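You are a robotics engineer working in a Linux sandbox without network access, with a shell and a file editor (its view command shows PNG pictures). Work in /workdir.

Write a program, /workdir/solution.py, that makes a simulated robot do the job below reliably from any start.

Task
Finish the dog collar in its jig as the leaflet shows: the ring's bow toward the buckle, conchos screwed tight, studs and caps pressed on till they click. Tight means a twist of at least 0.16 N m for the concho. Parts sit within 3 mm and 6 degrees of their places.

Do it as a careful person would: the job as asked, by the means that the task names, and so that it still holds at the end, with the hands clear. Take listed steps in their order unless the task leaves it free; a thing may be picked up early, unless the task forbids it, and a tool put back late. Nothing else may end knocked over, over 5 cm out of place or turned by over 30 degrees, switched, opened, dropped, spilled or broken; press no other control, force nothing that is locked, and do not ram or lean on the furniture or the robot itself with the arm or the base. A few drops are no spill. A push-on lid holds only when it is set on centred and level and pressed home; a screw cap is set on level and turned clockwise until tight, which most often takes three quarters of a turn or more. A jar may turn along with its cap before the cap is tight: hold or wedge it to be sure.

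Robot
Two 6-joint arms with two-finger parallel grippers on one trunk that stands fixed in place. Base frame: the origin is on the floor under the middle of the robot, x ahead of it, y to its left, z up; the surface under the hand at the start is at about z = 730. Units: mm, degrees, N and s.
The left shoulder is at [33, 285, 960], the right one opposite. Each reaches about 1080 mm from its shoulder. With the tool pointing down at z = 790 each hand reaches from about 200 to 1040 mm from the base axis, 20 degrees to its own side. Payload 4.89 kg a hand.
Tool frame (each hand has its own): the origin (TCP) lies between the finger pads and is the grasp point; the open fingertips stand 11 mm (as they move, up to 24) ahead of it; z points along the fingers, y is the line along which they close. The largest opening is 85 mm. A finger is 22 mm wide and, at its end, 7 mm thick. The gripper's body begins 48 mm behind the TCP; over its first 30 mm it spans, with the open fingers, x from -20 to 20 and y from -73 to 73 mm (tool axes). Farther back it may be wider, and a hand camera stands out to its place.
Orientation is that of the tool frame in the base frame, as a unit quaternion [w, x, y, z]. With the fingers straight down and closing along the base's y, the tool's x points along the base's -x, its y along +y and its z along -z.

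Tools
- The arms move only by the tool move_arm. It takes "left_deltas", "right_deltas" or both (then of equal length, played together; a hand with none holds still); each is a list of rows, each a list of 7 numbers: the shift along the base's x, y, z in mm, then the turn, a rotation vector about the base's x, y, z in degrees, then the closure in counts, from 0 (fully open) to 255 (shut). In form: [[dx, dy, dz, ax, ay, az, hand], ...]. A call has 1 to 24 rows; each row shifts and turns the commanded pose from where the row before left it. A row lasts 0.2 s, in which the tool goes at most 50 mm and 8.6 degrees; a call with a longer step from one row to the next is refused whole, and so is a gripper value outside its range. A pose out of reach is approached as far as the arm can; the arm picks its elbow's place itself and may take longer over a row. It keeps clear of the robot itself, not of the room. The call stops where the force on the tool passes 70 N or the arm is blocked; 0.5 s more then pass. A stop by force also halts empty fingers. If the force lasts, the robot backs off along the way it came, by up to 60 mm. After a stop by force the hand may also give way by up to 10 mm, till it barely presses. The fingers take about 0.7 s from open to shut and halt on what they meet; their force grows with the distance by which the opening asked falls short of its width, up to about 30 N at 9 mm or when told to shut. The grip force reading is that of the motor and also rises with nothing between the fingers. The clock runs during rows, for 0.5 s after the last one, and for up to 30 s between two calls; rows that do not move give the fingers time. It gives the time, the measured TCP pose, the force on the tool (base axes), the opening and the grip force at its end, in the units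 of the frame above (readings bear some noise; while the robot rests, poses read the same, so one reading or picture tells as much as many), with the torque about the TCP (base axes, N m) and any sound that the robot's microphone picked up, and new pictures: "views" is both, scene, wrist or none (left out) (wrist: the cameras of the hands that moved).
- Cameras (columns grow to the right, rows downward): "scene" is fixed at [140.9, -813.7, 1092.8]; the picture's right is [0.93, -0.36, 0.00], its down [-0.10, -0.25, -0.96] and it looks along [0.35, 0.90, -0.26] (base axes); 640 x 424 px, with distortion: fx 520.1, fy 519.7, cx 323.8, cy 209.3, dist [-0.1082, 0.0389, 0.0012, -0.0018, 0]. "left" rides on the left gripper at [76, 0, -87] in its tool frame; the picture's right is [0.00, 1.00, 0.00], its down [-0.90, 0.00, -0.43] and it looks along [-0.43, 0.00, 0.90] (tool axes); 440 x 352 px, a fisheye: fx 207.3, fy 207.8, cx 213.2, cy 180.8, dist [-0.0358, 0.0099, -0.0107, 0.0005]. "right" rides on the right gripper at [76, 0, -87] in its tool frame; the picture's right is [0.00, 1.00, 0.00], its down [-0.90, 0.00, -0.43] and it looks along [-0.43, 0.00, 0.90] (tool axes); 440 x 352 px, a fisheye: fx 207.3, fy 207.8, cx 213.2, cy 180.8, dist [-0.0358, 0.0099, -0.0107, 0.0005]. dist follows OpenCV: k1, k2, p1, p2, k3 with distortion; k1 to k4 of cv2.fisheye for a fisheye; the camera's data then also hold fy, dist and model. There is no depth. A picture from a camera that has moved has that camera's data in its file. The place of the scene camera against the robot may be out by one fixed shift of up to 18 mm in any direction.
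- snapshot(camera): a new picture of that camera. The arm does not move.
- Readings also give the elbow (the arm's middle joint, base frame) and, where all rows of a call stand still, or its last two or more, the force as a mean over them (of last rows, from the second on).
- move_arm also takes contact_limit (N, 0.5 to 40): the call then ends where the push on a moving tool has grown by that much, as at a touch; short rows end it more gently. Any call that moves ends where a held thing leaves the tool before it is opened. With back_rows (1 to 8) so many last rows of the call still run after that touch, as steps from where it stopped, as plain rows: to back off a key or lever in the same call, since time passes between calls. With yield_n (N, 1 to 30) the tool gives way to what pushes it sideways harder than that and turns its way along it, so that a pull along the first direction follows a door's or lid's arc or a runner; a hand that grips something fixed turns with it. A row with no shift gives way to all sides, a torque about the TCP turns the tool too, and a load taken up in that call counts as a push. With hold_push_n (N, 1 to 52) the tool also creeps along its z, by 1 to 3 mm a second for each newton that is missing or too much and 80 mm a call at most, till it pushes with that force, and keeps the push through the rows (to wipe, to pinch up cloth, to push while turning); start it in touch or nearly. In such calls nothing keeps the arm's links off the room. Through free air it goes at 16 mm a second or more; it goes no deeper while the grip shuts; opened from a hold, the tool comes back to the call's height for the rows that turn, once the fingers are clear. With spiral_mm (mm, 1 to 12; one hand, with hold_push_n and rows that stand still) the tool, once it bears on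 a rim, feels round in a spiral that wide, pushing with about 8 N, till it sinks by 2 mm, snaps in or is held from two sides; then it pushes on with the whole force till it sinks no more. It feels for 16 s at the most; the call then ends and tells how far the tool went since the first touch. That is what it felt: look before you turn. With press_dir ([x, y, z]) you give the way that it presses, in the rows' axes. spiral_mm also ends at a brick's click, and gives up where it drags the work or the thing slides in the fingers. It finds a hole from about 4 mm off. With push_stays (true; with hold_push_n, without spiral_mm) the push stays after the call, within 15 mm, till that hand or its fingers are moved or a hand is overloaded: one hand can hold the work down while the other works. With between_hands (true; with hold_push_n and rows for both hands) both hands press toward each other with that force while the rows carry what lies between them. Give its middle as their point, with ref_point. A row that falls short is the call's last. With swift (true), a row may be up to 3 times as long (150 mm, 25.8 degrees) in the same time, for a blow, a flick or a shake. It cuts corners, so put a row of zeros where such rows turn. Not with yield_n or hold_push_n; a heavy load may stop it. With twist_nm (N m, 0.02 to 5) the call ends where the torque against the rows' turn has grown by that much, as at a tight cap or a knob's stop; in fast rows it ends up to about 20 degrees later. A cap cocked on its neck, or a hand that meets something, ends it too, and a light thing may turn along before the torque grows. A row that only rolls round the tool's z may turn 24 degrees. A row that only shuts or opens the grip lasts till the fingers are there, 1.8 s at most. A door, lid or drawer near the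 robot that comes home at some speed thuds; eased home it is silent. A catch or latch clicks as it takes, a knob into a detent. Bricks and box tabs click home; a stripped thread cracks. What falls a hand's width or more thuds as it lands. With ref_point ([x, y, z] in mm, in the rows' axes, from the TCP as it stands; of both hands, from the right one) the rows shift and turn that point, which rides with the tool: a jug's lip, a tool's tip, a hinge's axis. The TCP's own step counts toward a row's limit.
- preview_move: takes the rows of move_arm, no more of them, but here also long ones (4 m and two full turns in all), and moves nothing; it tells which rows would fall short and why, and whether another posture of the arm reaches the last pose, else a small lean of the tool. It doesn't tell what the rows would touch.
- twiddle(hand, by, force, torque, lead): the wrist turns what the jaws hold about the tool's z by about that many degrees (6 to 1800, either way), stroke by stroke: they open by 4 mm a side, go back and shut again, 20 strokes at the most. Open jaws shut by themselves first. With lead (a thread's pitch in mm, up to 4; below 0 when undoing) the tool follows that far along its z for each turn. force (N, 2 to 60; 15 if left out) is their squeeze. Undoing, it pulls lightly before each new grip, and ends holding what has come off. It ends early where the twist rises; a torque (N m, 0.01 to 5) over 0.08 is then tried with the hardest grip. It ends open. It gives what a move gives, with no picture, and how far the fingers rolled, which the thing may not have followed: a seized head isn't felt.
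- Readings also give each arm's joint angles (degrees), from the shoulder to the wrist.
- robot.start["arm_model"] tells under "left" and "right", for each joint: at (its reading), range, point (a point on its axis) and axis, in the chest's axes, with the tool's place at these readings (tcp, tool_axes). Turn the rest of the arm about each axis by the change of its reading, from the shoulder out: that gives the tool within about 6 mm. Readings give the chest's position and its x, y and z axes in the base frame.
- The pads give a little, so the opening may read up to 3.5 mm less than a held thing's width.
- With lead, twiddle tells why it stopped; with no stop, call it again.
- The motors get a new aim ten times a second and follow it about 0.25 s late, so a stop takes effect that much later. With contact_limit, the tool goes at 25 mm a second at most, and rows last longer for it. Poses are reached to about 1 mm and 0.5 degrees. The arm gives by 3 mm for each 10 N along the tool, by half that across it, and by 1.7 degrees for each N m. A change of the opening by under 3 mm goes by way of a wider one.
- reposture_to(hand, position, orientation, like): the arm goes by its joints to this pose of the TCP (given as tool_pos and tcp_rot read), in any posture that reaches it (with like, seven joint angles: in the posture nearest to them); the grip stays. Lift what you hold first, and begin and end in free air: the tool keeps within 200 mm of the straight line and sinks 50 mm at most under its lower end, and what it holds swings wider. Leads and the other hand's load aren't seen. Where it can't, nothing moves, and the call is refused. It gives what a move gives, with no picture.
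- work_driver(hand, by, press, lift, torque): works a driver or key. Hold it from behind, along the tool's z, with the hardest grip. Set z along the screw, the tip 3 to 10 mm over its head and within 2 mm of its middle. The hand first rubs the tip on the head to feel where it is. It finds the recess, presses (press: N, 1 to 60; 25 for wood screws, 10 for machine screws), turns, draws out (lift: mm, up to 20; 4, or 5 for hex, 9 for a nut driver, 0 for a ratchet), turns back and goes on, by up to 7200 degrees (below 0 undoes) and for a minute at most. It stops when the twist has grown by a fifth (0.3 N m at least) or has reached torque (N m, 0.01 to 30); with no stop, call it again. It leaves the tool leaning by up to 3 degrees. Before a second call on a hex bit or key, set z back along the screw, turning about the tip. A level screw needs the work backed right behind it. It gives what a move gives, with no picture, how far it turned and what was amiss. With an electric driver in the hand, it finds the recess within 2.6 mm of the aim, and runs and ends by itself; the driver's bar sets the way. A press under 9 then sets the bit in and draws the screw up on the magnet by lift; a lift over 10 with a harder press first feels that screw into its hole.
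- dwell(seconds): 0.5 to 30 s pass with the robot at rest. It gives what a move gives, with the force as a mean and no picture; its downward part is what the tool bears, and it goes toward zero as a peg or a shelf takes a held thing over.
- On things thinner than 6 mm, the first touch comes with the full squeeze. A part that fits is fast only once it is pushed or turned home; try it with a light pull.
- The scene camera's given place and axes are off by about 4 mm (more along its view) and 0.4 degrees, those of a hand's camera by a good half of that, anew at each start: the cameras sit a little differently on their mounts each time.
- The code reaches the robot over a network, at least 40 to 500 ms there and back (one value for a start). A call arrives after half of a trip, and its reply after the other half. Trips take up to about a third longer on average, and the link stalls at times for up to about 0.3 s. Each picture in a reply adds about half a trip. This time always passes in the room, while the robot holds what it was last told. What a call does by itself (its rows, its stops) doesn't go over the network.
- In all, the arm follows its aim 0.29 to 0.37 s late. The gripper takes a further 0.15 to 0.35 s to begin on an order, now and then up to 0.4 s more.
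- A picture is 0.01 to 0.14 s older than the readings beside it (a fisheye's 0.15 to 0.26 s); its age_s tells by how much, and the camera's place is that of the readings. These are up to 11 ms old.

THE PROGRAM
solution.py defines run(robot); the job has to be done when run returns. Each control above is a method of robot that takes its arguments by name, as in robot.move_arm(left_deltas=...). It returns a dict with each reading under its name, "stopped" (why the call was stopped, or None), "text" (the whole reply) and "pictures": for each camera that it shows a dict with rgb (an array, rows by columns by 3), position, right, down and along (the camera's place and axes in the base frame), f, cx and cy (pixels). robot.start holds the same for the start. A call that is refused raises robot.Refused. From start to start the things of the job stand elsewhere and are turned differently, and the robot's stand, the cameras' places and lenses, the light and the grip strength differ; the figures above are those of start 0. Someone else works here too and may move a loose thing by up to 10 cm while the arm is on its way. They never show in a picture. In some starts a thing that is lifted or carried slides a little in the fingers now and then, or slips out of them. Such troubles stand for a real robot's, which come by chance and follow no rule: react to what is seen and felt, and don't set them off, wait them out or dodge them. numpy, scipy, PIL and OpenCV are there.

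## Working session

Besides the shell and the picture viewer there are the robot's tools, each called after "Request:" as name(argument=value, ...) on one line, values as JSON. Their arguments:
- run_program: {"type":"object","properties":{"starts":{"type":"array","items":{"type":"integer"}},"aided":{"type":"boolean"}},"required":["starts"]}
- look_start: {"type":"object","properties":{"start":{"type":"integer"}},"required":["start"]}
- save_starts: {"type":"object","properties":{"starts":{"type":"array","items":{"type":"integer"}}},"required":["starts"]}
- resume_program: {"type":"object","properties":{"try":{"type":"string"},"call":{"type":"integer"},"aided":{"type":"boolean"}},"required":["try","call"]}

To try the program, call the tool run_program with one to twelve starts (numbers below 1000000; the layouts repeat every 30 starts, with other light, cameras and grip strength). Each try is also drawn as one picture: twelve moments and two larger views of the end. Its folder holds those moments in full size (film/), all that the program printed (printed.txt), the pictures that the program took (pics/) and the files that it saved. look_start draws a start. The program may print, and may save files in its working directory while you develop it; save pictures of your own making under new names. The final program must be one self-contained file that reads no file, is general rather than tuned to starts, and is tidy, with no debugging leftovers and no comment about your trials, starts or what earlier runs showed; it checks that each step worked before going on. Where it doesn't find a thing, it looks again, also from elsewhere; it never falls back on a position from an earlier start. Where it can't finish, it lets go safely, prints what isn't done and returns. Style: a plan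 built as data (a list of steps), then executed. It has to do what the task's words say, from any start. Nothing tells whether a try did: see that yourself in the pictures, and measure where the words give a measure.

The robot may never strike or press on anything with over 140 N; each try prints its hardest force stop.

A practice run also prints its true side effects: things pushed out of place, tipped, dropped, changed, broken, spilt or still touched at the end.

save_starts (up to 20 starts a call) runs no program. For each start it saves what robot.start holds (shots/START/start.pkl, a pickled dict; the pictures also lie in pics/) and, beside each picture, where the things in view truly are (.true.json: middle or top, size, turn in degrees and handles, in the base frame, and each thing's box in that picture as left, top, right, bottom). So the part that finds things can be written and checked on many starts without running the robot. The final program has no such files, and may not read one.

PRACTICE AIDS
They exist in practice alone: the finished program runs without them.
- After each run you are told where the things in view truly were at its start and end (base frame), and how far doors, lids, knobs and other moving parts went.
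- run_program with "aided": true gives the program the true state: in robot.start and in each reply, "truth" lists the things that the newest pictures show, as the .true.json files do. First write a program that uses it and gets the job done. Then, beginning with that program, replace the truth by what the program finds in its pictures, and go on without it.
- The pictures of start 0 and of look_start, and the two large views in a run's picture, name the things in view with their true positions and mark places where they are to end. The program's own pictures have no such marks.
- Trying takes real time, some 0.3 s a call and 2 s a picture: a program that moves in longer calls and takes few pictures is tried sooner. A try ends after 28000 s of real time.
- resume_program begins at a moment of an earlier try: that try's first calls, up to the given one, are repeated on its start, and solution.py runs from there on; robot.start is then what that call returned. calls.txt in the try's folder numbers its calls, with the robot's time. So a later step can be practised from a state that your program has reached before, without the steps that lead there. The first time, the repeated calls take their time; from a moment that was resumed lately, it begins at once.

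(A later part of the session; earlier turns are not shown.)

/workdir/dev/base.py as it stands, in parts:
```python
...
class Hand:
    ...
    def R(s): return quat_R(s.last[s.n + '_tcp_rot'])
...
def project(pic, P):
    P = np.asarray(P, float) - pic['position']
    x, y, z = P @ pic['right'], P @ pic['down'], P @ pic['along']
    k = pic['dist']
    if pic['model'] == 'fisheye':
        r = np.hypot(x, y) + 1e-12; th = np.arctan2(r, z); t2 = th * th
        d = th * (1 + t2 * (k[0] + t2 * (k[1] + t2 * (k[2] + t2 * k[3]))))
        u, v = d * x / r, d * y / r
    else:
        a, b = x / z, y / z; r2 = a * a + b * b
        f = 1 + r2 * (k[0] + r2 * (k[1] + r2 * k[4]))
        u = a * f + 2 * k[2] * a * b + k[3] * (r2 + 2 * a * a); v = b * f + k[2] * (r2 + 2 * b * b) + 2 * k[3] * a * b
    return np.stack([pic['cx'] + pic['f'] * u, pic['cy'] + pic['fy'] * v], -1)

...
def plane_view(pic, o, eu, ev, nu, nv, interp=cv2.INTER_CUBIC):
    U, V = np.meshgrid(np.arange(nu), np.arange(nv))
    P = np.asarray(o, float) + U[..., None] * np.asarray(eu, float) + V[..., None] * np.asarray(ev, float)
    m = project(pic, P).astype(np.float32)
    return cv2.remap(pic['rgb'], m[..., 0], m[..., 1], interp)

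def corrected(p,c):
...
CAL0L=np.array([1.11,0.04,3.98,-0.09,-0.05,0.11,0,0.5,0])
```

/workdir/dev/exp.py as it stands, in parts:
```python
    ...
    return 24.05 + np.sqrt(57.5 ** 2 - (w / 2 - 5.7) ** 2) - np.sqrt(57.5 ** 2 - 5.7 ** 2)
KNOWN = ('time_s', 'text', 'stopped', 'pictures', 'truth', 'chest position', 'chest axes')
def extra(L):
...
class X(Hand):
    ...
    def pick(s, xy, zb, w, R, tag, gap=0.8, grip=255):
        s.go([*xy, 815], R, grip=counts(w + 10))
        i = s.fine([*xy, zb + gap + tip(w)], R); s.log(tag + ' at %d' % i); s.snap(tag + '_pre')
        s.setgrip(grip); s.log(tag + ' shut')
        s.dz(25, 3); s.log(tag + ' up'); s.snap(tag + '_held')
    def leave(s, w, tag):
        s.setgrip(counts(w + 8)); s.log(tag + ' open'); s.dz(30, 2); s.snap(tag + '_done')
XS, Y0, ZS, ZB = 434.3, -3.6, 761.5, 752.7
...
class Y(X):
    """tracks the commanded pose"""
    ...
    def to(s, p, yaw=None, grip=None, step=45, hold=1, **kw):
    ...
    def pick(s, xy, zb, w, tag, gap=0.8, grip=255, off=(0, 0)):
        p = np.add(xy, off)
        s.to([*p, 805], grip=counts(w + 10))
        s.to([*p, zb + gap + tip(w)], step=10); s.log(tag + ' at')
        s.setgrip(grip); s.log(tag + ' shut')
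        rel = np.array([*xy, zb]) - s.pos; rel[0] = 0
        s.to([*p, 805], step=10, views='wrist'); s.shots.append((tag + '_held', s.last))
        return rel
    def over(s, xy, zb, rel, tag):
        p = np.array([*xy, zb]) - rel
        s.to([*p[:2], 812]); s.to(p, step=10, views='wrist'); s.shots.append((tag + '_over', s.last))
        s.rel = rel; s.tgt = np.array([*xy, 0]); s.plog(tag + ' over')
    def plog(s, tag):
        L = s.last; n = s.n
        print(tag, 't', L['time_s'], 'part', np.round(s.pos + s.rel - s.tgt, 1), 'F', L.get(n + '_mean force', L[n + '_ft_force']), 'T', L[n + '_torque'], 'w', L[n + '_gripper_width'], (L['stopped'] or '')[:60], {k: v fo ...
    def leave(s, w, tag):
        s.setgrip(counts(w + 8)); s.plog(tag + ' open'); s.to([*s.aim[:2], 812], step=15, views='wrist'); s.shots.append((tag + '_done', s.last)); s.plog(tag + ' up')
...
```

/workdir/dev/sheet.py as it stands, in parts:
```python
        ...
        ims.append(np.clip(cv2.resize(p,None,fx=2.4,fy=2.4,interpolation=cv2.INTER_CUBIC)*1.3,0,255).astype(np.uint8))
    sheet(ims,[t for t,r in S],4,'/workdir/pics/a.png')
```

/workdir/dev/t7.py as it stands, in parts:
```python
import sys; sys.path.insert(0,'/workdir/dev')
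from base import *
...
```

View /workdir/runs/012_start0/film.png

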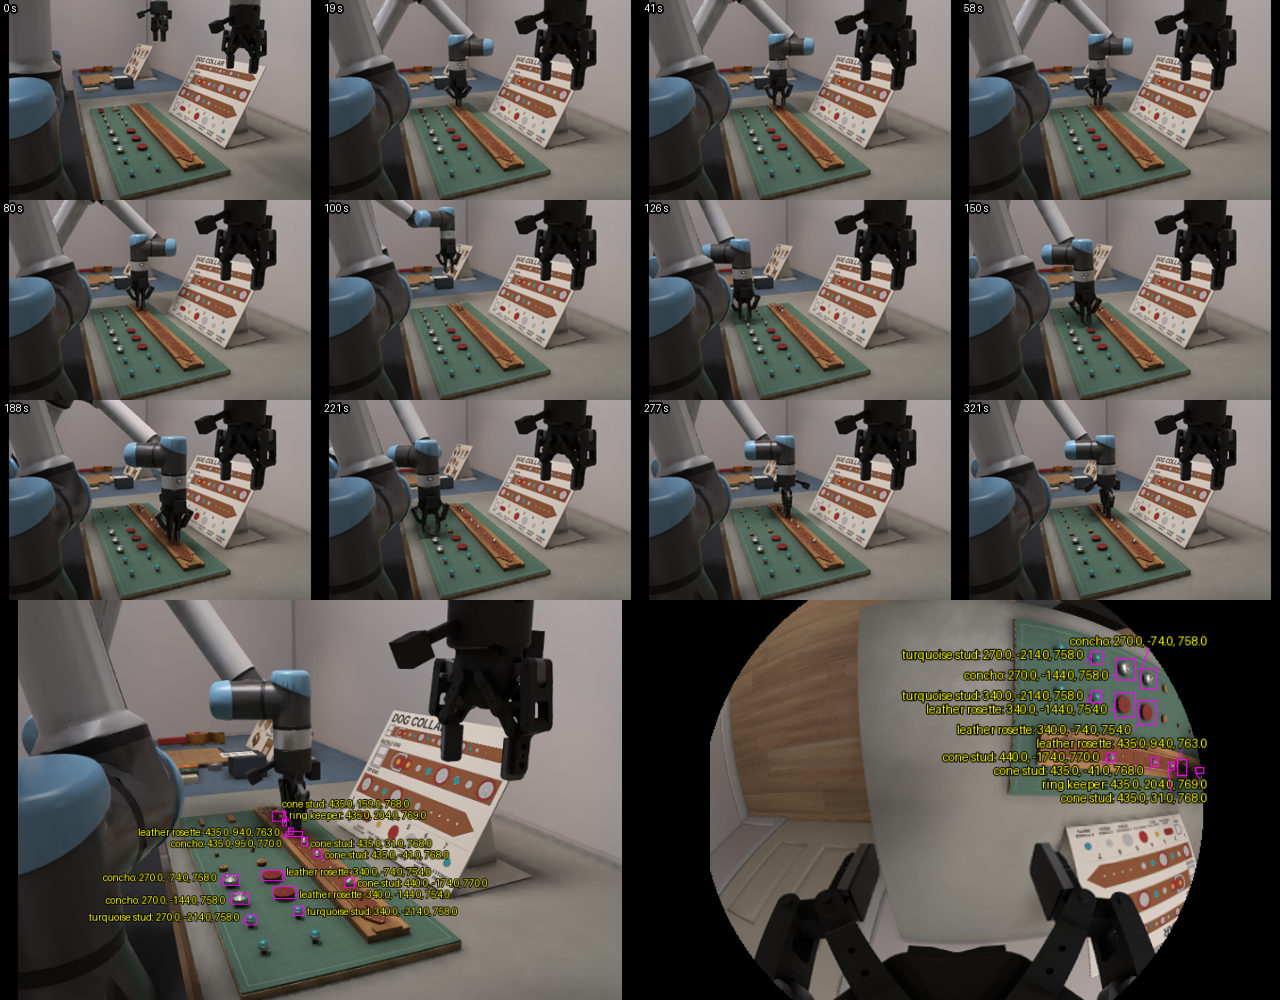

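```bash
cd /workdir; cut -c1-200 runs/011_start0/printed.txt | head -120
```

```text
[-17.5, 16.6, 0.0, 104.9, -58.3, -90.1, 72.7] 8.8
ring at t 12.1 pos [338.8, 274.6, 776.4] F [-0.1, -0.2, 0.5] T [0.0, -0.02, 0.02] w 45.1 g 0.0  {}
ring shut t 14.4 pos [338.8, 274.6, 776.5] F [-0.15, -0.14, 0.31] T [-0.03, -0.01, 0.02] w 33.9 g 30.3  {}
ring over t 19.1 part [-1.000e-01 -0.000e+00  7.628e+02] F [-0.1, 0.3, -0.1] T [0.03, 0.02, 0.02] w 33.9  {}
ring open t 20.6 part [0.00e+00 1.00e-01 7.62e+02] F [0.09, 0.13, 0.07] T [0.02, 0.04, 0.01] w 43.6  {}
ring up t 21.8 part [-5.000e-01  2.000e-01  7.883e+02] F [0.2, -0.5, 0.4] T [-0.01, 0.03, -0.01] w 43.6  {}
keeper at t 25.0 pos [269.9, 277.4, 781.3] F [-0.2, 0.4, -0.7] T [0.0, 0.0, -0.02] w 30.9 g 0.1  {}
keeper shut t 26.7 pos [269.9, 277.4, 781.4] F [0.06, -0.18, -0.11] T [0.0, 0.0, 0.03] w 19.8 g 29.6  {}
keeper over t 31.2 part [-4.000e-01 -4.000e-01  7.702e+02] F [1.3, 0.3, 0.5] T [-0.01, -0.01, -0.03] w 19.8  {}
keeper t 32.7 part [ 4.000e-01 -1.000e+00  7.683e+02] F [-0.08, 0.09, -0.13] T [0.0, 0.02, -0.04] w 19.8  {}
keeper t 34.2 part [ 6.00e-01 -7.00e-01  7.66e+02] F [0.29, 0.38, 1.59] T [0.0, -0.03, 0.01] w 19.8  {}
keeper t 35.6 part [1.100e+00 3.000e-01 7.642e+02] F [0.12, 0.1, -0.08] T [-0.05, 0.01, 0.02] w 19.8  {}
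keeper t 37.1 part [1.000e-01 6.000e-01 7.619e+02] F [0.25, -0.25, -0.16] T [-0.02, -0.03, -0.03] w 19.8  {}
keeper t 38.6 part [-2.000e-01 -2.000e-01  7.612e+02] F [0.67, 0.06, 2.45] T [-0.02, -0.03, -0.02] w 19.8  {}
keeper open t 40.0 part [-1.000e-01 -1.000e-01  7.606e+02] F [0.19, 0.18, 1.55] T [-0.04, 0.02, 0.01] w 28.3  {}
keeper up t 41.3 part [ 7.000e-01 -4.000e-01  7.837e+02] F [0.1, 0.1, -0.2] T [0.01, -0.03, 0.02] w 28.3  {}
cap at t 44.3 pos [339.9, 209.9, 778.6] F [0.3, -0.5, 0.0] T [-0.03, 0.0, -0.06] w 22.5 g 0.1  {}
cap shut t 45.9 pos [339.8, 209.9, 778.5] F [0.18, -0.12, 0.14] T [-0.02, 0.01, -0.04] w 11.0 g 30.0  {}
cap over t 50.2 part [1.100e+00 6.000e-01 7.704e+02] F [0.3, -0.4, -0.4] T [0.03, 0.02, 0.01] w 11.0  {}
cap t 51.7 part [  1.3   0.8 769.5] F [0.05, -0.1, -0.27] T [-0.01, 0.0, 0.02] w 11.0  {}
cap t 53.0 part [ 6.000e-01 -2.000e-01  7.685e+02] F [0.55, -0.14, 0.06] T [0.01, 0.0, -0.01] w 11.0  {}
cap t 54.2 part [ 8.000e-01 -3.000e-01  7.673e+02] F [-0.34, 0.26, -0.03] T [-0.03, 0.04, 0.0] w 11.0  {}
cap t 55.5 part [ 6.000e-01 -2.000e-01  7.664e+02] F [-0.27, 0.01, 0.1] T [0.0, 0.03, -0.02] w 11.0  {}
cap t 56.7 part [ 6.000e-01 -2.000e-01  7.654e+02] F [-0.2, -0.23, -0.01] T [-0.02, -0.02, -0.01] w 11.0  {}
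cap t 58.0 part [ 6.000e-01 -1.000e-01  7.652e+02] F [-0.04, 0.33, 2.27] T [-0.02, -0.02, 0.01] w 11.0  {}
cap t 59.3 part [2.000e-01 0.000e+00 7.651e+02] F [1.4, -0.54, 5.18] T [-0.06, -0.02, 0.0] w 11.0  {}
cap t 60.5 part [2.00e-01 0.00e+00 7.65e+02] F [0.46, 0.19, 7.71] T [-0.02, -0.03, 0.02] w 11.0  {}
cap t 61.8 part [5.000e-01 2.000e-01 7.642e+02] F [0.77, 0.14, 8.4] T [0.0, -0.04, 0.02] w 11.0  {'heard': 'snap'}
cap t 63.1 part [4.000e-01 3.000e-01 7.642e+02] F [2.73, -0.59, 10.36] T [0.03, -0.06, 0.01] w 11.0  {}
cap open t 65.0 part [5.000e-01 3.000e-01 7.642e+02] F [0.27, -0.11, 0.23] T [-0.01, -0.01, 0.02] w 20.8  {}
cap up t 66.3 part [6.000e-01 3.000e-01 7.863e+02] F [0.0, -0.4, 0.2] T [-0.01, -0.02, 0.0] w 20.8  {}
cap2 at t 70.0 pos [268.7, 203.0, 777.7] F [0.2, 0.5, -0.9] T [-0.01, -0.03, -0.01] w 22.7 g 0.0  {}
cap2 shut t 71.7 pos [269.2, 203.0, 777.7] F [1.57, -0.2, 0.19] T [0.0, -0.08, -0.01] w 11.7 g 29.8  {}
cap2 over t 76.1 part [ 3.000e-01 -1.000e+00  7.709e+02] F [-0.8, -0.6, 0.5] T [-0.04, 0.01, 0.0] w 11.7  {}
cap2 t 77.5 part [ 3.000e-01 -1.000e+00  7.699e+02] F [-0.21, 0.27, -0.2] T [-0.03, 0.01, -0.02] w 11.7  {}
cap2 t 78.7 part [4.000e-01 2.000e-01 7.678e+02] F [-0.66, -0.23, -0.02] T [0.0, 0.01, -0.02] w 11.7  {}
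cap2 t 80.0 part [7.000e-01 0.000e+00 7.669e+02] F [-0.26, -0.39, 0.01] T [0.03, 0.04, -0.01] w 11.7  {}
cap2 t 81.3 part [7.000e-01 0.000e+00 7.669e+02] F [-0.46, 0.09, 0.13] T [0.0, 0.0, -0.01] w 11.7  {}
cap2 t 82.5 part [5.000e-01 1.000e-01 7.656e+02] F [-0.18, 0.03, 1.21] T [-0.01, 0.03, -0.01] w 11.7  {}
cap2 t 83.8 part [5.000e-01 1.000e-01 7.655e+02] F [0.16, -0.27, 2.81] T [0.03, 0.01, -0.01] w 11.7  {}
cap2 t 85.1 part [4.000e-01 1.000e-01 7.654e+02] F [-0.21, -0.23, 5.23] T [-0.04, 0.01, 0.0] w 11.7  {}
cap2 t 86.4 part [0.00e+00 4.00e-01 7.65e+02] F [2.21, -0.87, 8.18] T [0.01, -0.02, -0.06] w 11.7  {}
cap2 t 87.7 part [4.000e-01 2.000e-01 7.641e+02] F [1.16, -0.37, 7.93] T [0.01, 0.01, -0.04] w 11.2  {'heard': 'snap'}
cap2 t 88.9 part [5.00e-01 3.00e-01 7.64e+02] F [-0.06, -2.24, 10.3] T [-0.02, 0.04, 0.04] w 11.2  {}
cap2 open t 90.8 part [5.000e-01 3.000e-01 7.641e+02] F [0.1, 0.02, 0.03] T [-0.03, 0.04, -0.01] w 20.8  {}
cap2 up t 92.1 part [-4.000e-01  7.000e-01  7.864e+02] F [-0.4, -0.3, 0.0] T [-0.01, 0.0, 0.0] w 20.8  {}
[-17.5, -9.5, 0.0, 133.2, 123.8, 90.1, -107.5] 99.0
cone at t 102.8 pos [340.5, 135.1, 778.0] F [0.3, 0.0, -0.6] T [-0.02, -0.03, 0.03] w 23.5 g 0.0  {}
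cone shut t 104.2 pos [340.5, 135.1, 777.9] F [0.07, -0.19, 0.0] T [0.0, 0.02, -0.02] w 12.3 g 29.5  {}
cone164 over t 108.5 part [-1.10e+00 -2.00e-01  7.68e+02] F [0.0, 0.7, -0.7] T [-0.01, -0.02, -0.04] w 12.3  {}
cone t 109.8 part [-8.000e-01  1.000e-01  7.674e+02] F [-0.3, 0.11, -0.16] T [0.0, 0.03, -0.03] w 12.3  {}
cone t 111.1 part [-8.000e-01 -1.000e-01  7.663e+02] F [0.22, 0.05, -0.2] T [0.02, -0.01, 0.04] w 12.3  {}
cone t 112.4 part [-7.000e-01  1.000e-01  7.642e+02] F [0.64, 0.22, 0.17] T [0.01, -0.04, -0.02] w 12.3  {}
cone t 113.6 part [-6.00e-01 -3.00e-01  7.64e+02] F [1.37, 2.45, 2.29] T [0.07, -0.05, -0.02] w 12.3  {}
cone t 114.9 part [-2.000e-01 -2.000e-01  7.622e+02] F [0.93, 1.34, 1.76] T [0.01, -0.02, 0.02] w 12.3  {}
cone t 116.2 part [-1.000e-01 -2.000e-01  7.621e+02] F [0.72, 0.67, 2.7] T [-0.01, 0.0, 0.01] w 12.3  {}
cone t 117.4 part [0.00e+00 1.00e-01 7.61e+02] F [0.68, 1.08, 3.03] T [0.02, 0.04, 0.01] w 12.3  {'heard': 'snap'}
cone t 118.7 part [1.00e-01 0.00e+00 7.61e+02] F [-0.86, 0.87, 5.89] T [0.0, 0.04, 0.03] w 12.3  {}
cone164 open t 120.4 part [0.000e+00 1.000e-01 7.611e+02] F [0.32, -0.01, 0.47] T [0.03, 0.02, 0.02] w 21.6  {}
cone164 up t 121.7 part [-1.000e-01 -1.000e-01  7.879e+02] F [-0.2, 0.5, -0.5] T [-0.03, 0.01, -0.03] w 21.6  {}
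cone at t 124.9 pos [269.7, 136.3, 778.7] F [-0.4, 0.1, 0.4] T [0.01, -0.02, 0.01] w 23.6 g 0.0  {}
cone shut t 126.5 pos [269.8, 136.3, 778.7] F [0.19, 0.0, -0.29] T [0.0, 0.0, 0.01] w 12.4 g 29.8  {}
cone36 over t 131.2 part [ 2.000e-01 -7.000e-01  7.674e+02] F [-0.5, -1.6, 0.4] T [0.0, 0.02, 0.02] w 12.4  {}
cone t 132.5 part [3.000e-01 2.000e-01 7.664e+02] F [0.03, 0.03, -0.01] T [0.0, 0.01, 0.01] w 12.4  {}
cone t 133.7 part [2.000e-01 3.000e-01 7.652e+02] F [0.1, 0.11, -0.08] T [0.0, -0.02, -0.04] w 12.4  {}
cone t 135.0 part [1.300e+00 6.000e-01 7.649e+02] F [-1.01, -0.8, 1.5] T [0.0, 0.0, 0.03] w 12.4  {}
cone t 136.2 part [ 8.000e-01 -1.000e-01  7.638e+02] F [-1.44, -1.35, 3.71] T [-0.06, 0.03, -0.01] w 12.4  {}
cone t 137.5 part [1.000e+00 5.000e-01 7.625e+02] F [-0.72, -0.56, 1.62] T [-0.05, 0.0, -0.01] w 12.4  {}
cone t 138.8 part [  0.8   1.3 762.5] F [0.51, -1.31, 2.4] T [-0.03, -0.01, 0.03] w 12.4  {}
cone t 140.1 part [6.000e-01 7.000e-01 7.614e+02] F [-0.52, -1.42, 2.84] T [-0.04, 0.0, -0.03] w 12.4  {'heard': 'snap'}
cone t 141.3 part [6.000e-01 7.000e-01 7.614e+02] F [-1.5, -0.2, 7.86] T [0.02, 0.02, -0.01] w 12.4  {}
cone36 open t 143.4 part [6.000e-01 7.000e-01 7.615e+02] F [-0.12, -0.3, 0.25] T [0.01, -0.08, 0.02] w 21.8  {}
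cone36 up t 144.7 part [-5.000e-01  1.100e+00  7.856e+02] F [0.4, -0.3, -0.2] T [0.01, -0.02, -0.04] w 21.8  {}
cone at t 147.6 pos [339.6, 66.0, 778.3] F [0.2, 0.5, 1.1] T [0.01, 0.0, 0.0] w 23.9 g 0.1  {}
cone shut t 149.1 pos [339.6, 66.0, 778.3] F [-0.21, -0.1, -0.1] T [0.03, 0.0, 0.02] w 12.4 g 29.6  {}
cone-36 over t 153.6 part [-3.000e-01  6.000e-01  7.669e+02] F [-0.7, -0.6, -0.2] T [0.02, -0.03, -0.02] w 12.4  {}
cone t 154.9 part [  0.8   1.9 766. ] F [-0.07, -0.22, -0.11] T [0.05, 0.03, 0.04] w 12.4  {}
cone t 156.2 part [  0.9   1.8 765. ] F [0.37, 0.11, -0.02] T [0.02, -0.03, 0.0] w 12.4  {}
cone t 157.5 part [6.000e-01 7.000e-01 7.639e+02] F [0.18, 0.02, -0.04] T [-0.01, 0.04, -0.03] w 12.4  {}
cone t 158.8 part [2.000e-01 1.500e+00 7.635e+02] F [1.02, -2.47, 1.18] T [-0.03, -0.01, 0.0] w 12.4  {}
cone t 160.2 part [3.000e-01 1.100e+00 7.621e+02] F [0.62, -1.62, 1.51] T [-0.06, -0.02, 0.01] w 12.4  {}
cone t 161.5 part [  0.   1. 762.] F [2.19, -1.77, 2.14] T [0.0, -0.07, 0.0] w 12.4  {}
cone t 162.8 part [  0.   1. 762.] F [1.87, -1.87, 1.88] T [-0.04, -0.06, -0.02] w 12.4  {}
cone t 164.0 part [4.000e-01 9.000e-01 7.609e+02] F [0.84, -1.36, 2.93] T [-0.01, -0.01, 0.03] w 12.4  {'heard': 'snap'}
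cone t 165.3 part [3.000e-01 9.000e-01 7.609e+02] F [1.94, -1.2, 4.53] T [-0.02, -0.08, -0.01] w 12.4  {}
cone-36 open t 167.2 part [4.000e-01 9.000e-01 7.609e+02] F [0.23, -0.01, -0.01] T [-0.01, 0.03, 0.03] w 21.6  {}
cone-36 up t 168.5 part [  1.    1.3 786.8] F [1.0, -0.5, 0.4] T [-0.04, 0.0, 0.03] w 21.6  {}
cone at t 171.8 pos [270.2, 66.8, 777.7] F [-0.9, -0.3, -0.9] T [0.0, 0.02, 0.0] w 23.4 g 0.0  {}
cone shut t 173.3 pos [270.2, 66.9, 777.7] F [-0.25, -0.12, 0.06] T [0.01, -0.02, 0.01] w 12.4 g 30.0  {}
cone-164 over t 178.3 part [  1.2   1.  767.3] F [0.3, 0.5, 0.0] T [-0.03, 0.0, 0.0] w 12.4  {}
cone t 179.7 part [ 3.00e+00 -2.00e-01  7.66e+02] F [-0.01, 0.19, -0.18] T [0.03, 0.02, -0.02] w 12.4  {}
cone t 180.9 part [2.100e+00 2.000e-01 7.652e+02] F [0.03, -0.33, -0.11] T [-0.01, 0.0, -0.03] w 12.4  {}
cone t 182.2 part [2.20e+00 2.00e-01 7.65e+02] F [0.19, 0.37, 2.42] T [0.02, 0.01, 0.02] w 12.4  {}
cone t 183.4 part [2.300e+00 1.000e-01 7.649e+02] F [-0.22, 0.36, 4.86] T [0.05, -0.01, 0.02] w 12.4  {}
cone t 184.7 part [ 2.500e+00 -1.000e-01  7.649e+02] F [-0.48, 0.82, 7.25] T [0.01, 0.03, 0.05] w 12.4  {}
cone t 186.0 part [ 2.800e+00 -5.000e-01  7.647e+02] F [-0.62, 1.17, 9.18] T [0.01, 0.06, -0.02] w 12.4  {}
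cone t 187.2 part [  3.2  -0.9 764.7] F [-1.15, 1.44, 11.34] T [0.02, 0.04, -0.02] w 12.4  {}
cone t 188.5 part [  3.1  -0.9 764.5] F [0.28, 0.88, 12.62] T [-0.02, 0.03, -0.03] w 12.4  {}
cone t 189.8 part [  3.1  -1.  764.4] F [0.82, 0.3, 12.84] T [0.0, 0.0, 0.02] w 12.4  {}
cone t 191.0 part [  3.3  -1.4 764.1] F [0.64, 0.94, 14.57] T [0.02, 0.05, -0.01] w 12.4  {}
cone t 192.3 part [  3.1  -1.1 764.1] F [1.12, -1.45, 14.95] T [-0.01, 0.0, 0.01] w 12.4  {}
cone t 193.6 part [  3.6  -1.3 763.4] F [-0.25, -1.06, 16.18] T [-0.02, 0.07, 0.02] w 12.4  {}
cone-164 open t 195.9 part [  3.4  -1.2 763.9] F [0.2, -0.01, 0.15] T [0.01, -0.01, 0.04] w 21.6  {}
cone-164 up t 197.3 part [ 2.600e+00 -1.000e-01  7.867e+02] F [0.5, 0.0, 0.4] T [0.01, -0.03, 0.01] w 21.6  {}
ros at t 200.7 pos [338.8, -5.4, 776.5] F [-0.5, -1.1, 0.5] T [0.0, 0.01, 0.01] w 43.5 g 0.0  {}
ros shut t 202.4 pos [339.0, -5.3, 776.6] F [0.41, -0.32, -0.02] T [0.06, -0.04, 0.0] w 33.2 g 29.6  {}
ros over t 206.8 part [ 2.000e-01 -3.000e-01  7.722e+02] F [-0.6, -0.1, -0.8] T [0.02, 0.02, 0.02] w 33.2  {}
ros t 208.3 part [ 3.000e-01 -3.000e-01  7.701e+02] F [0.22, -0.11, 0.11] T [-0.02, 0.0, 0.03] w 33.2  {}
ros t 209.9 part [ 5.000e-01 -1.000e-01  7.692e+02] F [0.11, 0.02, 0.18] T [0.0, 0.01, 0.01] w 33.2  {}
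ros t 211.4 part [ 5.000e-01 -1.000e-01  7.681e+02] F [2.06, 1.97, 4.66] T [0.07, -0.07, 0.02] w 33.2  {}
ros t 212.8 part [ 6.000e-01 -1.000e-01  7.679e+02] F [-0.91, 3.95, 10.6] T [0.12, -0.02, 0.02] w 33.2  {}
ros t 214.3 part [-4.000e-01 -6.000e-01  7.621e+02] F [0.49, 0.18, 0.08] T [-0.02, -0.01, -0.01] w 33.2  {}
ros open t 216.0 part [-4.000e-01 -6.000e-01  7.621e+02] F [0.11, -0.05, -0.01] T [-0.04, 0.0, 0.0] w 41.4  {}
ros up t 217.2 part [-1.000e+00 -3.000e-01  7.885e+02] F [0.2, 0.2, -1.4] T [0.02, 0.02, 0.01] w 41.4  {}
concho at t 220.6 pos [269.5, -4.4, 778.6] F [0.3, 0.8, -0.3] T [0.02, -0.04, 0.0] w 35.6 g 0.0  {}
concho shut t 222.1 pos [269.5, -4.4, 778.5] F [0.0, -0.04, -0.13] T [0.01, -0.02, 0.03] w 24.7 g 30.1  {}
concho over t 226.7 part [ 1.000e-01 -1.400e+00  7.713e+02] F [0.0, 0.0, -0.7] T [0.01, -0.02, -0.02] w 24.7  {}
concho t 228.0 part [ 3.000e-01 -3.000e-01  7.713e+02] F [-0.05, 0.19, -0.16] T [0.0, -0.01, -0.02] w 24.7  {}
concho t 229.3 part [ 4.000e-01 -4.000e-01  7.701e+02] F [-0.19, -0.03, -0.26] T [-0.01, 0.03, 0.0] w 24.7  {}
concho t 230.6 part [ 2.000e-01 -5.000e-01  7.689e+02] F [0.04, 0.02, -0.01] T [-0.02, -0.03, 0.01] w 24.7  {}
```

```bash
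cd /workdir; cat > dev/v1.py <<'E'
import sys; sys.path.insert(0,'/workdir/dev')
from base import *
S=pickle.load(open('/workdir/runs/011_start0/shots.pkl','rb'))
rows=[]
for t,r in S:
    p=r['pictures']['left']; print(t,np.round(p['position'],1))
    if t in('ring_over','keeper_over','cone36_over','cone-36_done','cone-164_done','ros_done','concho_over'):
        p=corrected(p,CAL0L)
        v=plane_view(p,[434.3-30,300,761.5],[0,-1/2.4,0],[1/2.4,0,0],1440,144)
        cv2.putText(v,t,(5,15),0,.5,(255,255,0),1)
        for s in (225.5,194.5,164,136,100,64,36,0,-36,-64,-100,-136,-164):
            u=int((300-(s-3.6))*2.4); cv2.line(v,(u,0),(u,12),(0,255,255),1)
        rows.append(v)
cv2.imwrite('pics/a.png',np.vstack(rows)[...,::-1])
E
python dev/v1.py; python - <<'E'
import json,glob
for s in range(30):
    T={}
    for c in('scene','left','right'):
        for t in json.load(open(f'/workdir/shots/{s}/pics/000_{c}.true.json'))['things']:
            T.setdefault(t['name'],set()).add((t['centre'][0],t['centre'][1],t['centre'][2],t['yaw']))
    print(s,sorted(T.get('dee ring',[])),sorted(T.get('concho',[]))[:1],{k:len(v) for k,v in T.items()})
E
```

```text
ring_held [337.7 350.4 893.3]
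ring_over [433.2 292.3 873.9]
ring_done [432.9 292.6 899.2]
keeper_held [268.9 352.8 892.1]
keeper_over [432.6 282.8 886.3]
keeper_done [433.6 282.7 899.6]
cap_held [339.3 285.3 891.4]
cap_over [434.6 302.  883.3]
cap_done [433.7 301.5 899.3]
cap2_held [268.4 279.2 892.3]
cap2_over [433.7 262.8 882.5]
cap2_done [433.3 264.3 898.1]
cone_held [338.8 211.3 891.9]
cone164_over [432.6 235.  880.4]
cone164_done [433.4 234.9 900.1]
cone_held [268.7 212.2 893.2]
cone36_over [433.8 108.4 880.3]
cone36_done [433.  109.4 899. ]
cone_held [338.3 142.  891.9]
cone-36_over [433.2  38.4 879.4]
cone-36_done [434.4  37.4 899.5]
cone_held [269.3 142.9 892.3]
cone-164_over [436.8 -90.  879. ]
cone-164_done [436.3 -90.8 898.3]
ros_held [339.3  71.5 892. ]
ros_over [433.6 170.2 883.4]
ros_done [432.5 170.1 899.6]
concho_held [269.1  71.8 893. ]
concho_over [433.6 169.9 884.2]
0 [(340.0, 281.0, 755.0, -90.0)] [(270.0, -144.0, 758.0, -90.0)] {'dee ring': 1, 'ring keeper': 1, 'leather rosette': 3, 'rivet cap': 2, 'cone stud': 4, 'concho': 3, 'turquoise stud': 2}
1 [(340.0, 281.0, 755.0, -90.0)] [(270.0, -144.0, 758.0, -90.0)] {'dee ring': 1, 'ring keeper': 1, 'leather rosette': 3, 'rivet cap': 1, 'cone stud': 4, 'concho': 3, 'turquoise stud': 3}
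2 [(340.0, 281.0, 755.0, -90.0)] [(270.0, -144.0, 758.0, -90.0)] {'dee ring': 1, 'ring keeper': 1, 'leather rosette': 3, 'rivet cap': 2, 'cone stud': 4, 'concho': 3, 'turquoise stud': 2}
3 [(340.0, 281.0, 755.0, -90.0)] [(270.0, -144.0, 758.0, -90.0)] {'dee ring': 1, 'ring keeper': 1, 'leather rosette': 3, 'rivet cap': 2, 'cone stud': 4, 'concho': 3, 'turquoise stud': 2}
4 [(340.0, 281.0, 755.0, -90.0)] [(270.0, -144.0, 758.0, -90.0)] {'dee ring': 1, 'ring keeper': 1, 'leather rosette': 3, 'rivet cap': 2, 'cone stud': 4, 'concho': 3, 'turquoise stud': 2}
5 [(340.0, 281.0, 755.0, -90.0)] [(270.0, -144.0, 758.0, -90.0)] {'dee ring': 1, 'ring keeper': 1, 'leather rosette': 3, 'rivet cap': 2, 'cone stud': 4, 'concho': 3, 'turquoise stud': 2}
6 [(340.0, 281.0, 755.0, -90.0)] [(270.0, -144.0, 758.0, -90.0)] {'dee ring': 1, 'ring keeper': 1, 'leather rosette': 3, 'rivet cap': 2, 'cone stud': 4, 'concho': 3, 'turquoise stud': 2}
7 [(340.0, 331.0, 755.0, -90.0)] [(270.0, -94.0, 758.0, -90.0)] {'dee ring': 1, 'ring keeper': 1, 'leather rosette': 3, 'rivet cap': 2, 'cone stud': 4, 'concho': 3, 'turquoise stud': 2}
8 [(340.0, 281.0, 755.0, -90.0)] [(270.0, -144.0, 758.0, -90.0)] {'dee ring': 1, 'ring keeper': 1, 'leather rosette': 3, 'rivet cap': 2, 'cone stud': 4, 'concho': 3, 'turquoise stud': 2}
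9 [(390.0, 181.0, 755.0, -90.0)] [(320.0, -244.0, 758.0, -90.0)] {'dee ring': 1, 'ring keeper': 1, 'leather rosette': 3, 'rivet cap': 2, 'cone stud': 4, 'concho': 3, 'turquoise stud': 2}
10 [(340.0, 381.0, 755.0, -90.0)] [(270.0, -44.0, 758.0, -90.0)] {'dee ring': 1, 'ring keeper': 1, 'leather rosette': 3, 'rivet cap': 2, 'cone stud': 4, 'concho': 3, 'turquoise stud': 2}
11 [(390.0, 381.0, 755.0, -90.0)] [(320.0, -44.0, 758.0, -90.0)] {'dee ring': 1, 'ring keeper': 1, 'leather rosette': 3, 'rivet cap': 2, 'cone stud': 4, 'concho': 3, 'turquoise stud': 2}
12 [(340.0, 281.0, 755.0, -90.0)] [(270.0, -144.0, 758.0, -90.0)] {'dee ring': 1, 'ring keeper': 1, 'leather rosette': 3, 'rivet cap': 2, 'cone stud': 4, 'concho': 3, 'turquoise stud': 2}
13 [(390.0, 331.0, 755.0, -90.0)] [(320.0, -94.0, 758.0, -90.0)] {'dee ring': 1, 'ring keeper': 1, 'leather rosette': 3, 'rivet cap': 2, 'cone stud': 4, 'concho': 3, 'turquoise stud': 2}
14 [(340.0, 231.0, 755.0, -90.0)] [(270.0, -194.0, 758.0, -90.0)] {'dee ring': 1, 'ring keeper': 1, 'leather rosette': 3, 'rivet cap': 2, 'cone stud': 4, 'concho': 3, 'turquoise stud': 2}
15 [(390.0, 281.0, 755.0, -90.0)] [(320.0, -144.0, 758.0, -90.0)] {'dee ring': 1, 'ring keeper': 1, 'leather rosette': 3, 'rivet cap': 2, 'cone stud': 4, 'concho': 3, 'turquoise stud': 2}
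16 [(340.0, 281.0, 755.0, -90.0)] [(270.0, -144.0, 758.0, -90.0)] {'dee ring': 1, 'ring keeper': 1, 'leather rosette': 3, 'rivet cap': 2, 'cone stud': 4, 'concho': 3, 'turquoise stud': 2}
17 [(340.0, 331.0, 755.0, -90.0)] [(270.0, -94.0, 758.0, -90.0)] {'dee ring': 1, 'ring keeper': 1, 'leather rosette': 3, 'rivet cap': 2, 'cone stud': 4, 'concho': 3, 'turquoise stud': 2}
18 [(340.0, 281.0, 755.0, -90.0)] [(270.0, -144.0, 758.0, -90.0)] {'dee ring': 1, 'ring keeper': 1, 'leather rosette': 3, 'rivet cap': 2, 'cone stud': 4, 'concho': 3, 'turquoise stud': 2}
19 [(390.0, 331.0, 755.0, -90.0)] [(320.0, -94.0, 758.0, -90.0)] {'dee ring': 1, 'ring keeper': 1, 'leather rosette': 3, 'rivet cap': 2, 'cone stud': 4, 'concho': 3, 'turquoise stud': 2}
20 [(340.0, 231.0, 755.0, -90.0)] [(270.0, -194.0, 758.0, -90.0)] {'dee ring': 1, 'ring keeper': 1, 'leather rosette': 3, 'rivet cap': 2, 'cone stud': 4, 'concho': 3, 'turquoise stud': 2}
21 [(440.0, 381.0, 755.0, -90.0)] [(370.0, -44.0, 758.0, -90.0)] {'dee ring': 1, 'ring keeper': 1, 'leather rosette': 3, 'rivet cap': 2, 'cone stud': 4, 'concho': 3, 'turquoise stud': 2}
22 [(340.0, 281.0, 755.0, -90.0)] [(270.0, -144.0, 758.0, -90.0)] {'dee ring': 1, 'ring keeper': 1, 'leather rosette': 3, 'rivet cap': 2, 'cone stud': 4, 'concho': 3, 'turquoise stud': 2}
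23 [(440.0, 281.0, 755.0, -90.0)] [(370.0, -144.0, 758.0, -90.0)] {'dee ring': 1, 'ring keeper': 1, 'leather rosette': 3, 'rivet cap': 2, 'cone stud': 4, 'concho': 3, 'turquoise stud': 2}
24 [(340.0, 281.0, 755.0, -90.0)] [(270.0, -144.0, 758.0, -90.0)] {'dee ring': 1, 'ring keeper': 1, 'leather rosette': 3, 'rivet cap': 2, 'cone stud': 4, 'concho': 3, 'turquoise stud': 2}
25 [(340.0, 281.0, 755.0, -90.0)] [(270.0, -144.0, 758.0, -90.0)] {'dee ring': 1, 'ring keeper': 1, 'leather rosette': 3, 'rivet cap': 2, 'cone stud': 4, 'concho': 3, 'turquoise stud': 2}
26 [(440.0, 231.0, 755.0, -90.0)] [(370.0, -194.0, 758.0, -90.0)] {'dee ring': 1, 'ring keeper': 1, 'leather rosette': 3, 'rivet cap': 2, 'cone stud': 4, 'concho': 3, 'turquoise stud': 2}
27 [(340.0, 281.0, 755.0, -90.0)] [(270.0, -144.0, 758.0, -90.0)] {'dee ring': 1, 'ring keeper': 1, 'leather rosette': 3, 'rivet cap': 2, 'cone stud': 4, 'concho': 3, 'turquoise stud': 2}
28 [(340.0, 281.0, 755.0, -90.0)] [(270.0, -144.0, 758.0, -90.0)] {'dee ring': 1, 'ring keeper': 1, 'leather rosette': 3, 'rivet cap': 2, 'cone stud': 4, 'concho': 3, 'turquoise stud': 2}
29 [(340.0, 281.0, 755.0, -90.0)] [(270.0, -144.0, 758.0, -90.0)] {'dee ring': 1, 'ring keeper': 1, 'leather rosette': 3, 'rivet cap': 2, 'cone stud': 4, 'concho': 3, 'turquoise stud': 2}
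```

View /workdir/pics/a.png

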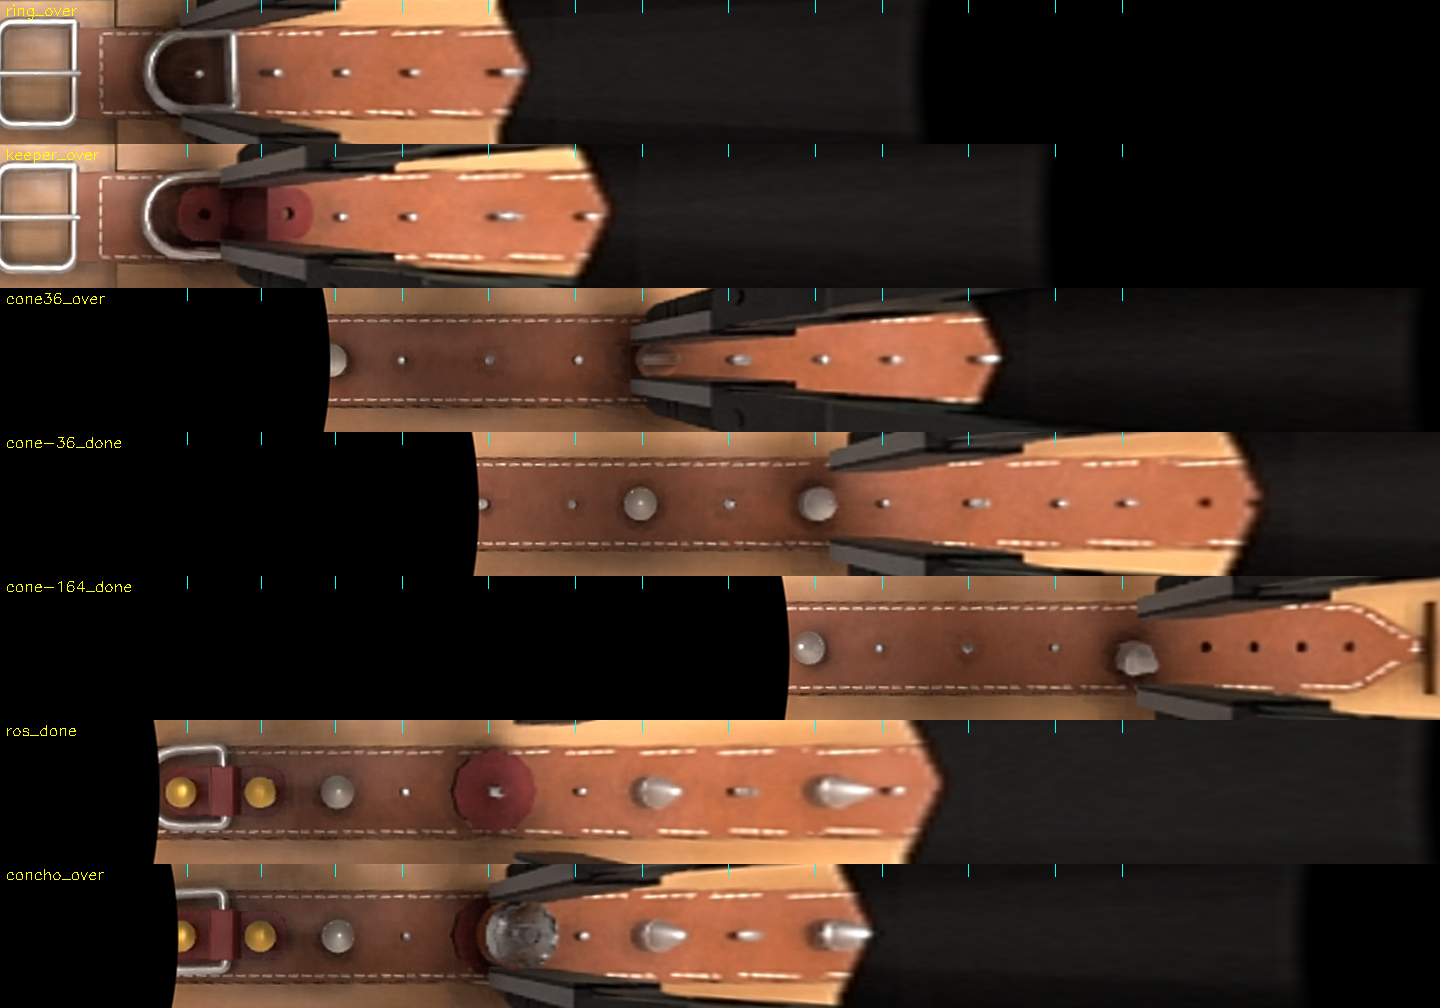

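```bash
cd /workdir; cat dev/base.py dev/exp.py > solution.py; cat >> solution.py <<'E'

def run(robot):
    np.set_printoptions(suppress=True)
    L = Y(robot, 'left'); R = Y(robot, 'right')
    D = np.array([50., -100])
    def probe(tag, xy, rel, top, seat, offs):
        L.rel = rel; L.tgt = np.array([*xy, 0])
        for o in offs:
            p = np.array([*(xy + o), top + 1.5]) - rel
            L.to(p, step=10)
            h = np.round(L.pos + rel - L.tgt, 1)
            n = int(round(top + 1.5 - seat - 1))
            L.rows([[0, 0, -1, 0, 0, 0, 255]] * n + [[0] * 6 + [255]] * 2, contact_limit=3)
            L.plog('%s %s from %s' % (tag, o, h))
            L.to([*L.aim[:2], top + 2 - rel[2]], step=5, hold=0)
    offs = [(0, 0)] + [np.array(d) * r for r in (.7, 1.2, 1.7, 2.4) for d in ((1, 0), (-1, 0), (0, 1), (0, -1))] + [(0, 0)]
    try:
        R.to([*R.aim[:2], 1100]); R.to([450, -480, 1100])
        L.to([*L.aim[:2], 1100]); L.to([400, 100, 1100], yaw=-90); L.to([400, 0, 850])
        rel = L.pick(D + [339.7, Y0], ZB, 34, 'ros', gap=0.6)
        xy = D + [XS, Y0]
        L.over(xy, 772, rel, 'ros'); probe('ros', xy, rel, 770, ZS, offs)
        L.to(np.array([*xy, ZS + .5]) - rel, step=1); L.plog('seat'); L.leave(34, 'ros')
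        rel = L.pick(D + [269.7, Y0], ZB, 26, 'concho', gap=1.5)
        L.over(xy, 772, rel, 'concho'); probe('concho', xy, rel, 770, 764, offs)
        L.to(np.array([*xy, 766]) - rel, step=1); L.plog('seat'); L.leave(26, 'concho')
        rel = L.pick(D + [269.7, 276.4], ZB, 20, 'keeper', gap=4.8)
        xy = D + [XS, Y0 + 210]
        L.over(xy, 772, rel, 'keeper'); probe('keeper', xy, rel, 769, ZS, offs)
        L.to(np.array([*xy, ZS + .5]) - rel, step=1); L.plog('seat'); L.leave(20, 'keeper')
    finally:
        pickle.dump(X.shots, open('shots.pkl', 'wb'))
E
```

```text
(no output)
```

Request:
run_program(starts=[9])

```text
start 9: the program ran to its end; ended at 282 s after 194 calls; force stops 0; side effects: none; picture: runs/013_start9/film.png
truly, at the start (base frame, mm): dee ring middle [390.0, 181.0, 755.0], turned -90.0 degrees; ring keeper middle [320.0, 176.0, 757.0], turned -90.0 degrees; leather rosette middle [390.0, -104.0, 754.0], turned -90.0 degrees; leather rosette middle [390.0, -174.0, 754.0], turned -90.0 degrees; leather rosette middle [390.0, -244.0, 754.0], turned -90.0 degrees; rivet cap middle [390.0, 106.0, 757.0], turned -90.0 degrees; rivet cap middle [320.0, 106.0, 757.0], turned -90.0 degrees; cone stud middle [390.0, 36.0, 759.0], turned -90.0 degrees; cone stud middle [320.0, 36.0, 759.0], turned -90.0 degrees; cone stud middle [390.0, -34.0, 759.0], turned -90.0 degrees; cone stud middle [320.0, -34.0, 759.0], turned -90.0 degrees; concho middle [320.0, -104.0, 758.0], turned -90.0 degrees; concho middle [320.0, -174.0, 758.0], turned -90.0 degrees; concho middle [320.0, -244.0, 758.0], turned -90.0 degrees; turquoise stud middle [390.0, -314.0, 758.0], turned -90.0 degrees; turquoise stud middle [320.0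, -314.0, 758.0], turned -90.0 degrees
truly, at the end (base frame, mm): dee ring middle [390.0, 181.0, 755.0], turned -90.0 degrees; ring keeper middle [484.0, 107.0, 765.0], turned -90.0 degrees; leather rosette middle [484.0, -103.0, 763.0], turned -89.0 degrees; leather rosette middle [390.0, -174.0, 754.0], turned -90.0 degrees; leather rosette middle [390.0, -244.0, 754.0], turned -90.0 degrees; rivet cap middle [390.0, 106.0, 757.0], turned -90.0 degrees; rivet cap middle [320.0, 106.0, 757.0], turned -90.0 degrees; cone stud middle [390.0, 36.0, 759.0], turned -90.0 degrees; cone stud middle [320.0, 36.0, 759.0], turned -90.0 degrees; cone stud middle [390.0, -34.0, 759.0], turned -90.0 degrees; cone stud middle [320.0, -34.0, 759.0], turned -90.0 degrees; concho middle [485.0, -103.0, 772.0], turned -90.0 degrees; concho middle [320.0, -174.0, 758.0], turned -90.0 degrees; concho middle [320.0, -244.0, 758.0], turned -90.0 degrees; turquoise stud middle [390.0, -314.0, 758.0], turned -90.0 degrees; turquoise stud middle [320.0, -314.0, 758.0], turned -90.0 degrees
tool changed  {}
keeper [-1.2  0. ] from [ -1.    0.7 770.4] t 230.2 part [ -1.1   0.5 768.6] F [-0.4, -0.1, 0.2] T [-0.02, -0.02, 0.03] w 20.0 stopped in row 4 (left hand): the force on the tool changed  {}
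keeper [0.  1.2] from [  0.    1.6 769.6] t 235.3 part [  0.1   1.3 762.4] F [0.09, 0.11, -0.32] T [0.01, -0.03, 0.02] w 20.0  {}
keeper [ 0.  -1.2] from [  0.5  -1.4 770.9] t 239.3 part [ -0.6  -1.2 768.1] F [-0.4, -0.5, 1.0] T [-0.01, 0.03, -0.02] w 20.0 stopped in row 5 (left hand): the force on the tool changed  {}
keeper [1.7 0. ] from [  1.7  -0.8 771.2] t 243.3 part [  1.8   0.2 768.3] F [-0.7, 0.6, 1.3] T [0.02, 0.0, 0.02] w 20.0 stopped in row 5 (left hand): the force on the tool changed  {}
keeper [-1.7  0. ] from [ -1.    1.2 771.4] t 247.1 part [ -2.1   0.2 768.2] F [-0.4, -0.2, 0.6] T [0.0, -0.01, 0.02] w 20.0 stopped in row 5 (left hand): the force on the tool changed  {}
keeper [0.  1.7] from [ -0.4   2.  771.3] t 250.9 part [ -0.7   2.  768.2] F [-0.2, -0.5, -0.2] T [0.0, 0.0, 0.0] w 20.0 stopped in row 4 (left hand): the force on the tool changed  {}
keeper [ 0.  -1.7] from [ -0.4  -1.8 769.7] t 254.7 part [ -0.2  -1.8 768.4] F [0.4, -0.1, 0.5] T [-0.01, -0.02, 0.02] w 20.0 stopped in row 4 (left hand): the force on the tool changed  {}
keeper [2.4 0. ] from [  2.2  -0.1 770.2] t 258.6 part [  2.   -0.1 768.3] F [-0.8, 0.1, 0.7] T [0.03, 0.04, 0.01] w 20.0 stopped in row 4 (left hand): the force on the tool changed  {}
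keeper [-2.4  0. ] from [ -1.7  -0.  771.5] t 262.5 part [ -1.8  -0.  768.3] F [-0.5, 0.1, 0.3] T [0.01, -0.02, 0.01] w 20.0 stopped in row 5 (left hand): the force on the tool changed  {}
keeper [0.  2.4] from [  0.3   2.5 770.7] t 266.3 part [  0.3   2.4 768.3] F [-0.1, -1.0, 0.0] T [0.02, -0.02, -0.02] w 20.0 stopped in row 4 (left hand): the force on the tool changed  {}
keeper [ 0.  -2.4] from [ -0.1  -2.4 771.2] t 270.2 part [  0.1  -2.4 768.4] F [-0.3, 0.2, 1.0] T [-0.01, -0.01, 0.01] w 20.0 stopped in row 5 (left hand): the force on the tool changed  {}
keeper (0, 0) from [  0.7  -0.5 770.4] t 274.4 part [  0.1   0.2 767.9] F [-1.0, 0.0, 1.1] T [-0.01, -0.03, 0.03] w 20.0 stopped in row 6 (left hand): the force on the tool changed  {}
seat t 278.4 part [ -0.1   0.4 762.2] F [0.1, 0.8, -0.1] T [0.0, -0.03, 0.0] w 20.0  {}
keeper open t 280.6 part [ -0.1   0.4 762.3] F [0.16, -0.06, 0.22] T [0.02, 0.0, -0.01] w 28.5  {}
keeper up t 282.0 part [  0.2  -0.2 782.3] F [0.1, -0.4, -0.4] T [0.01, -0.02, 0.02] w 28.5  {}
```

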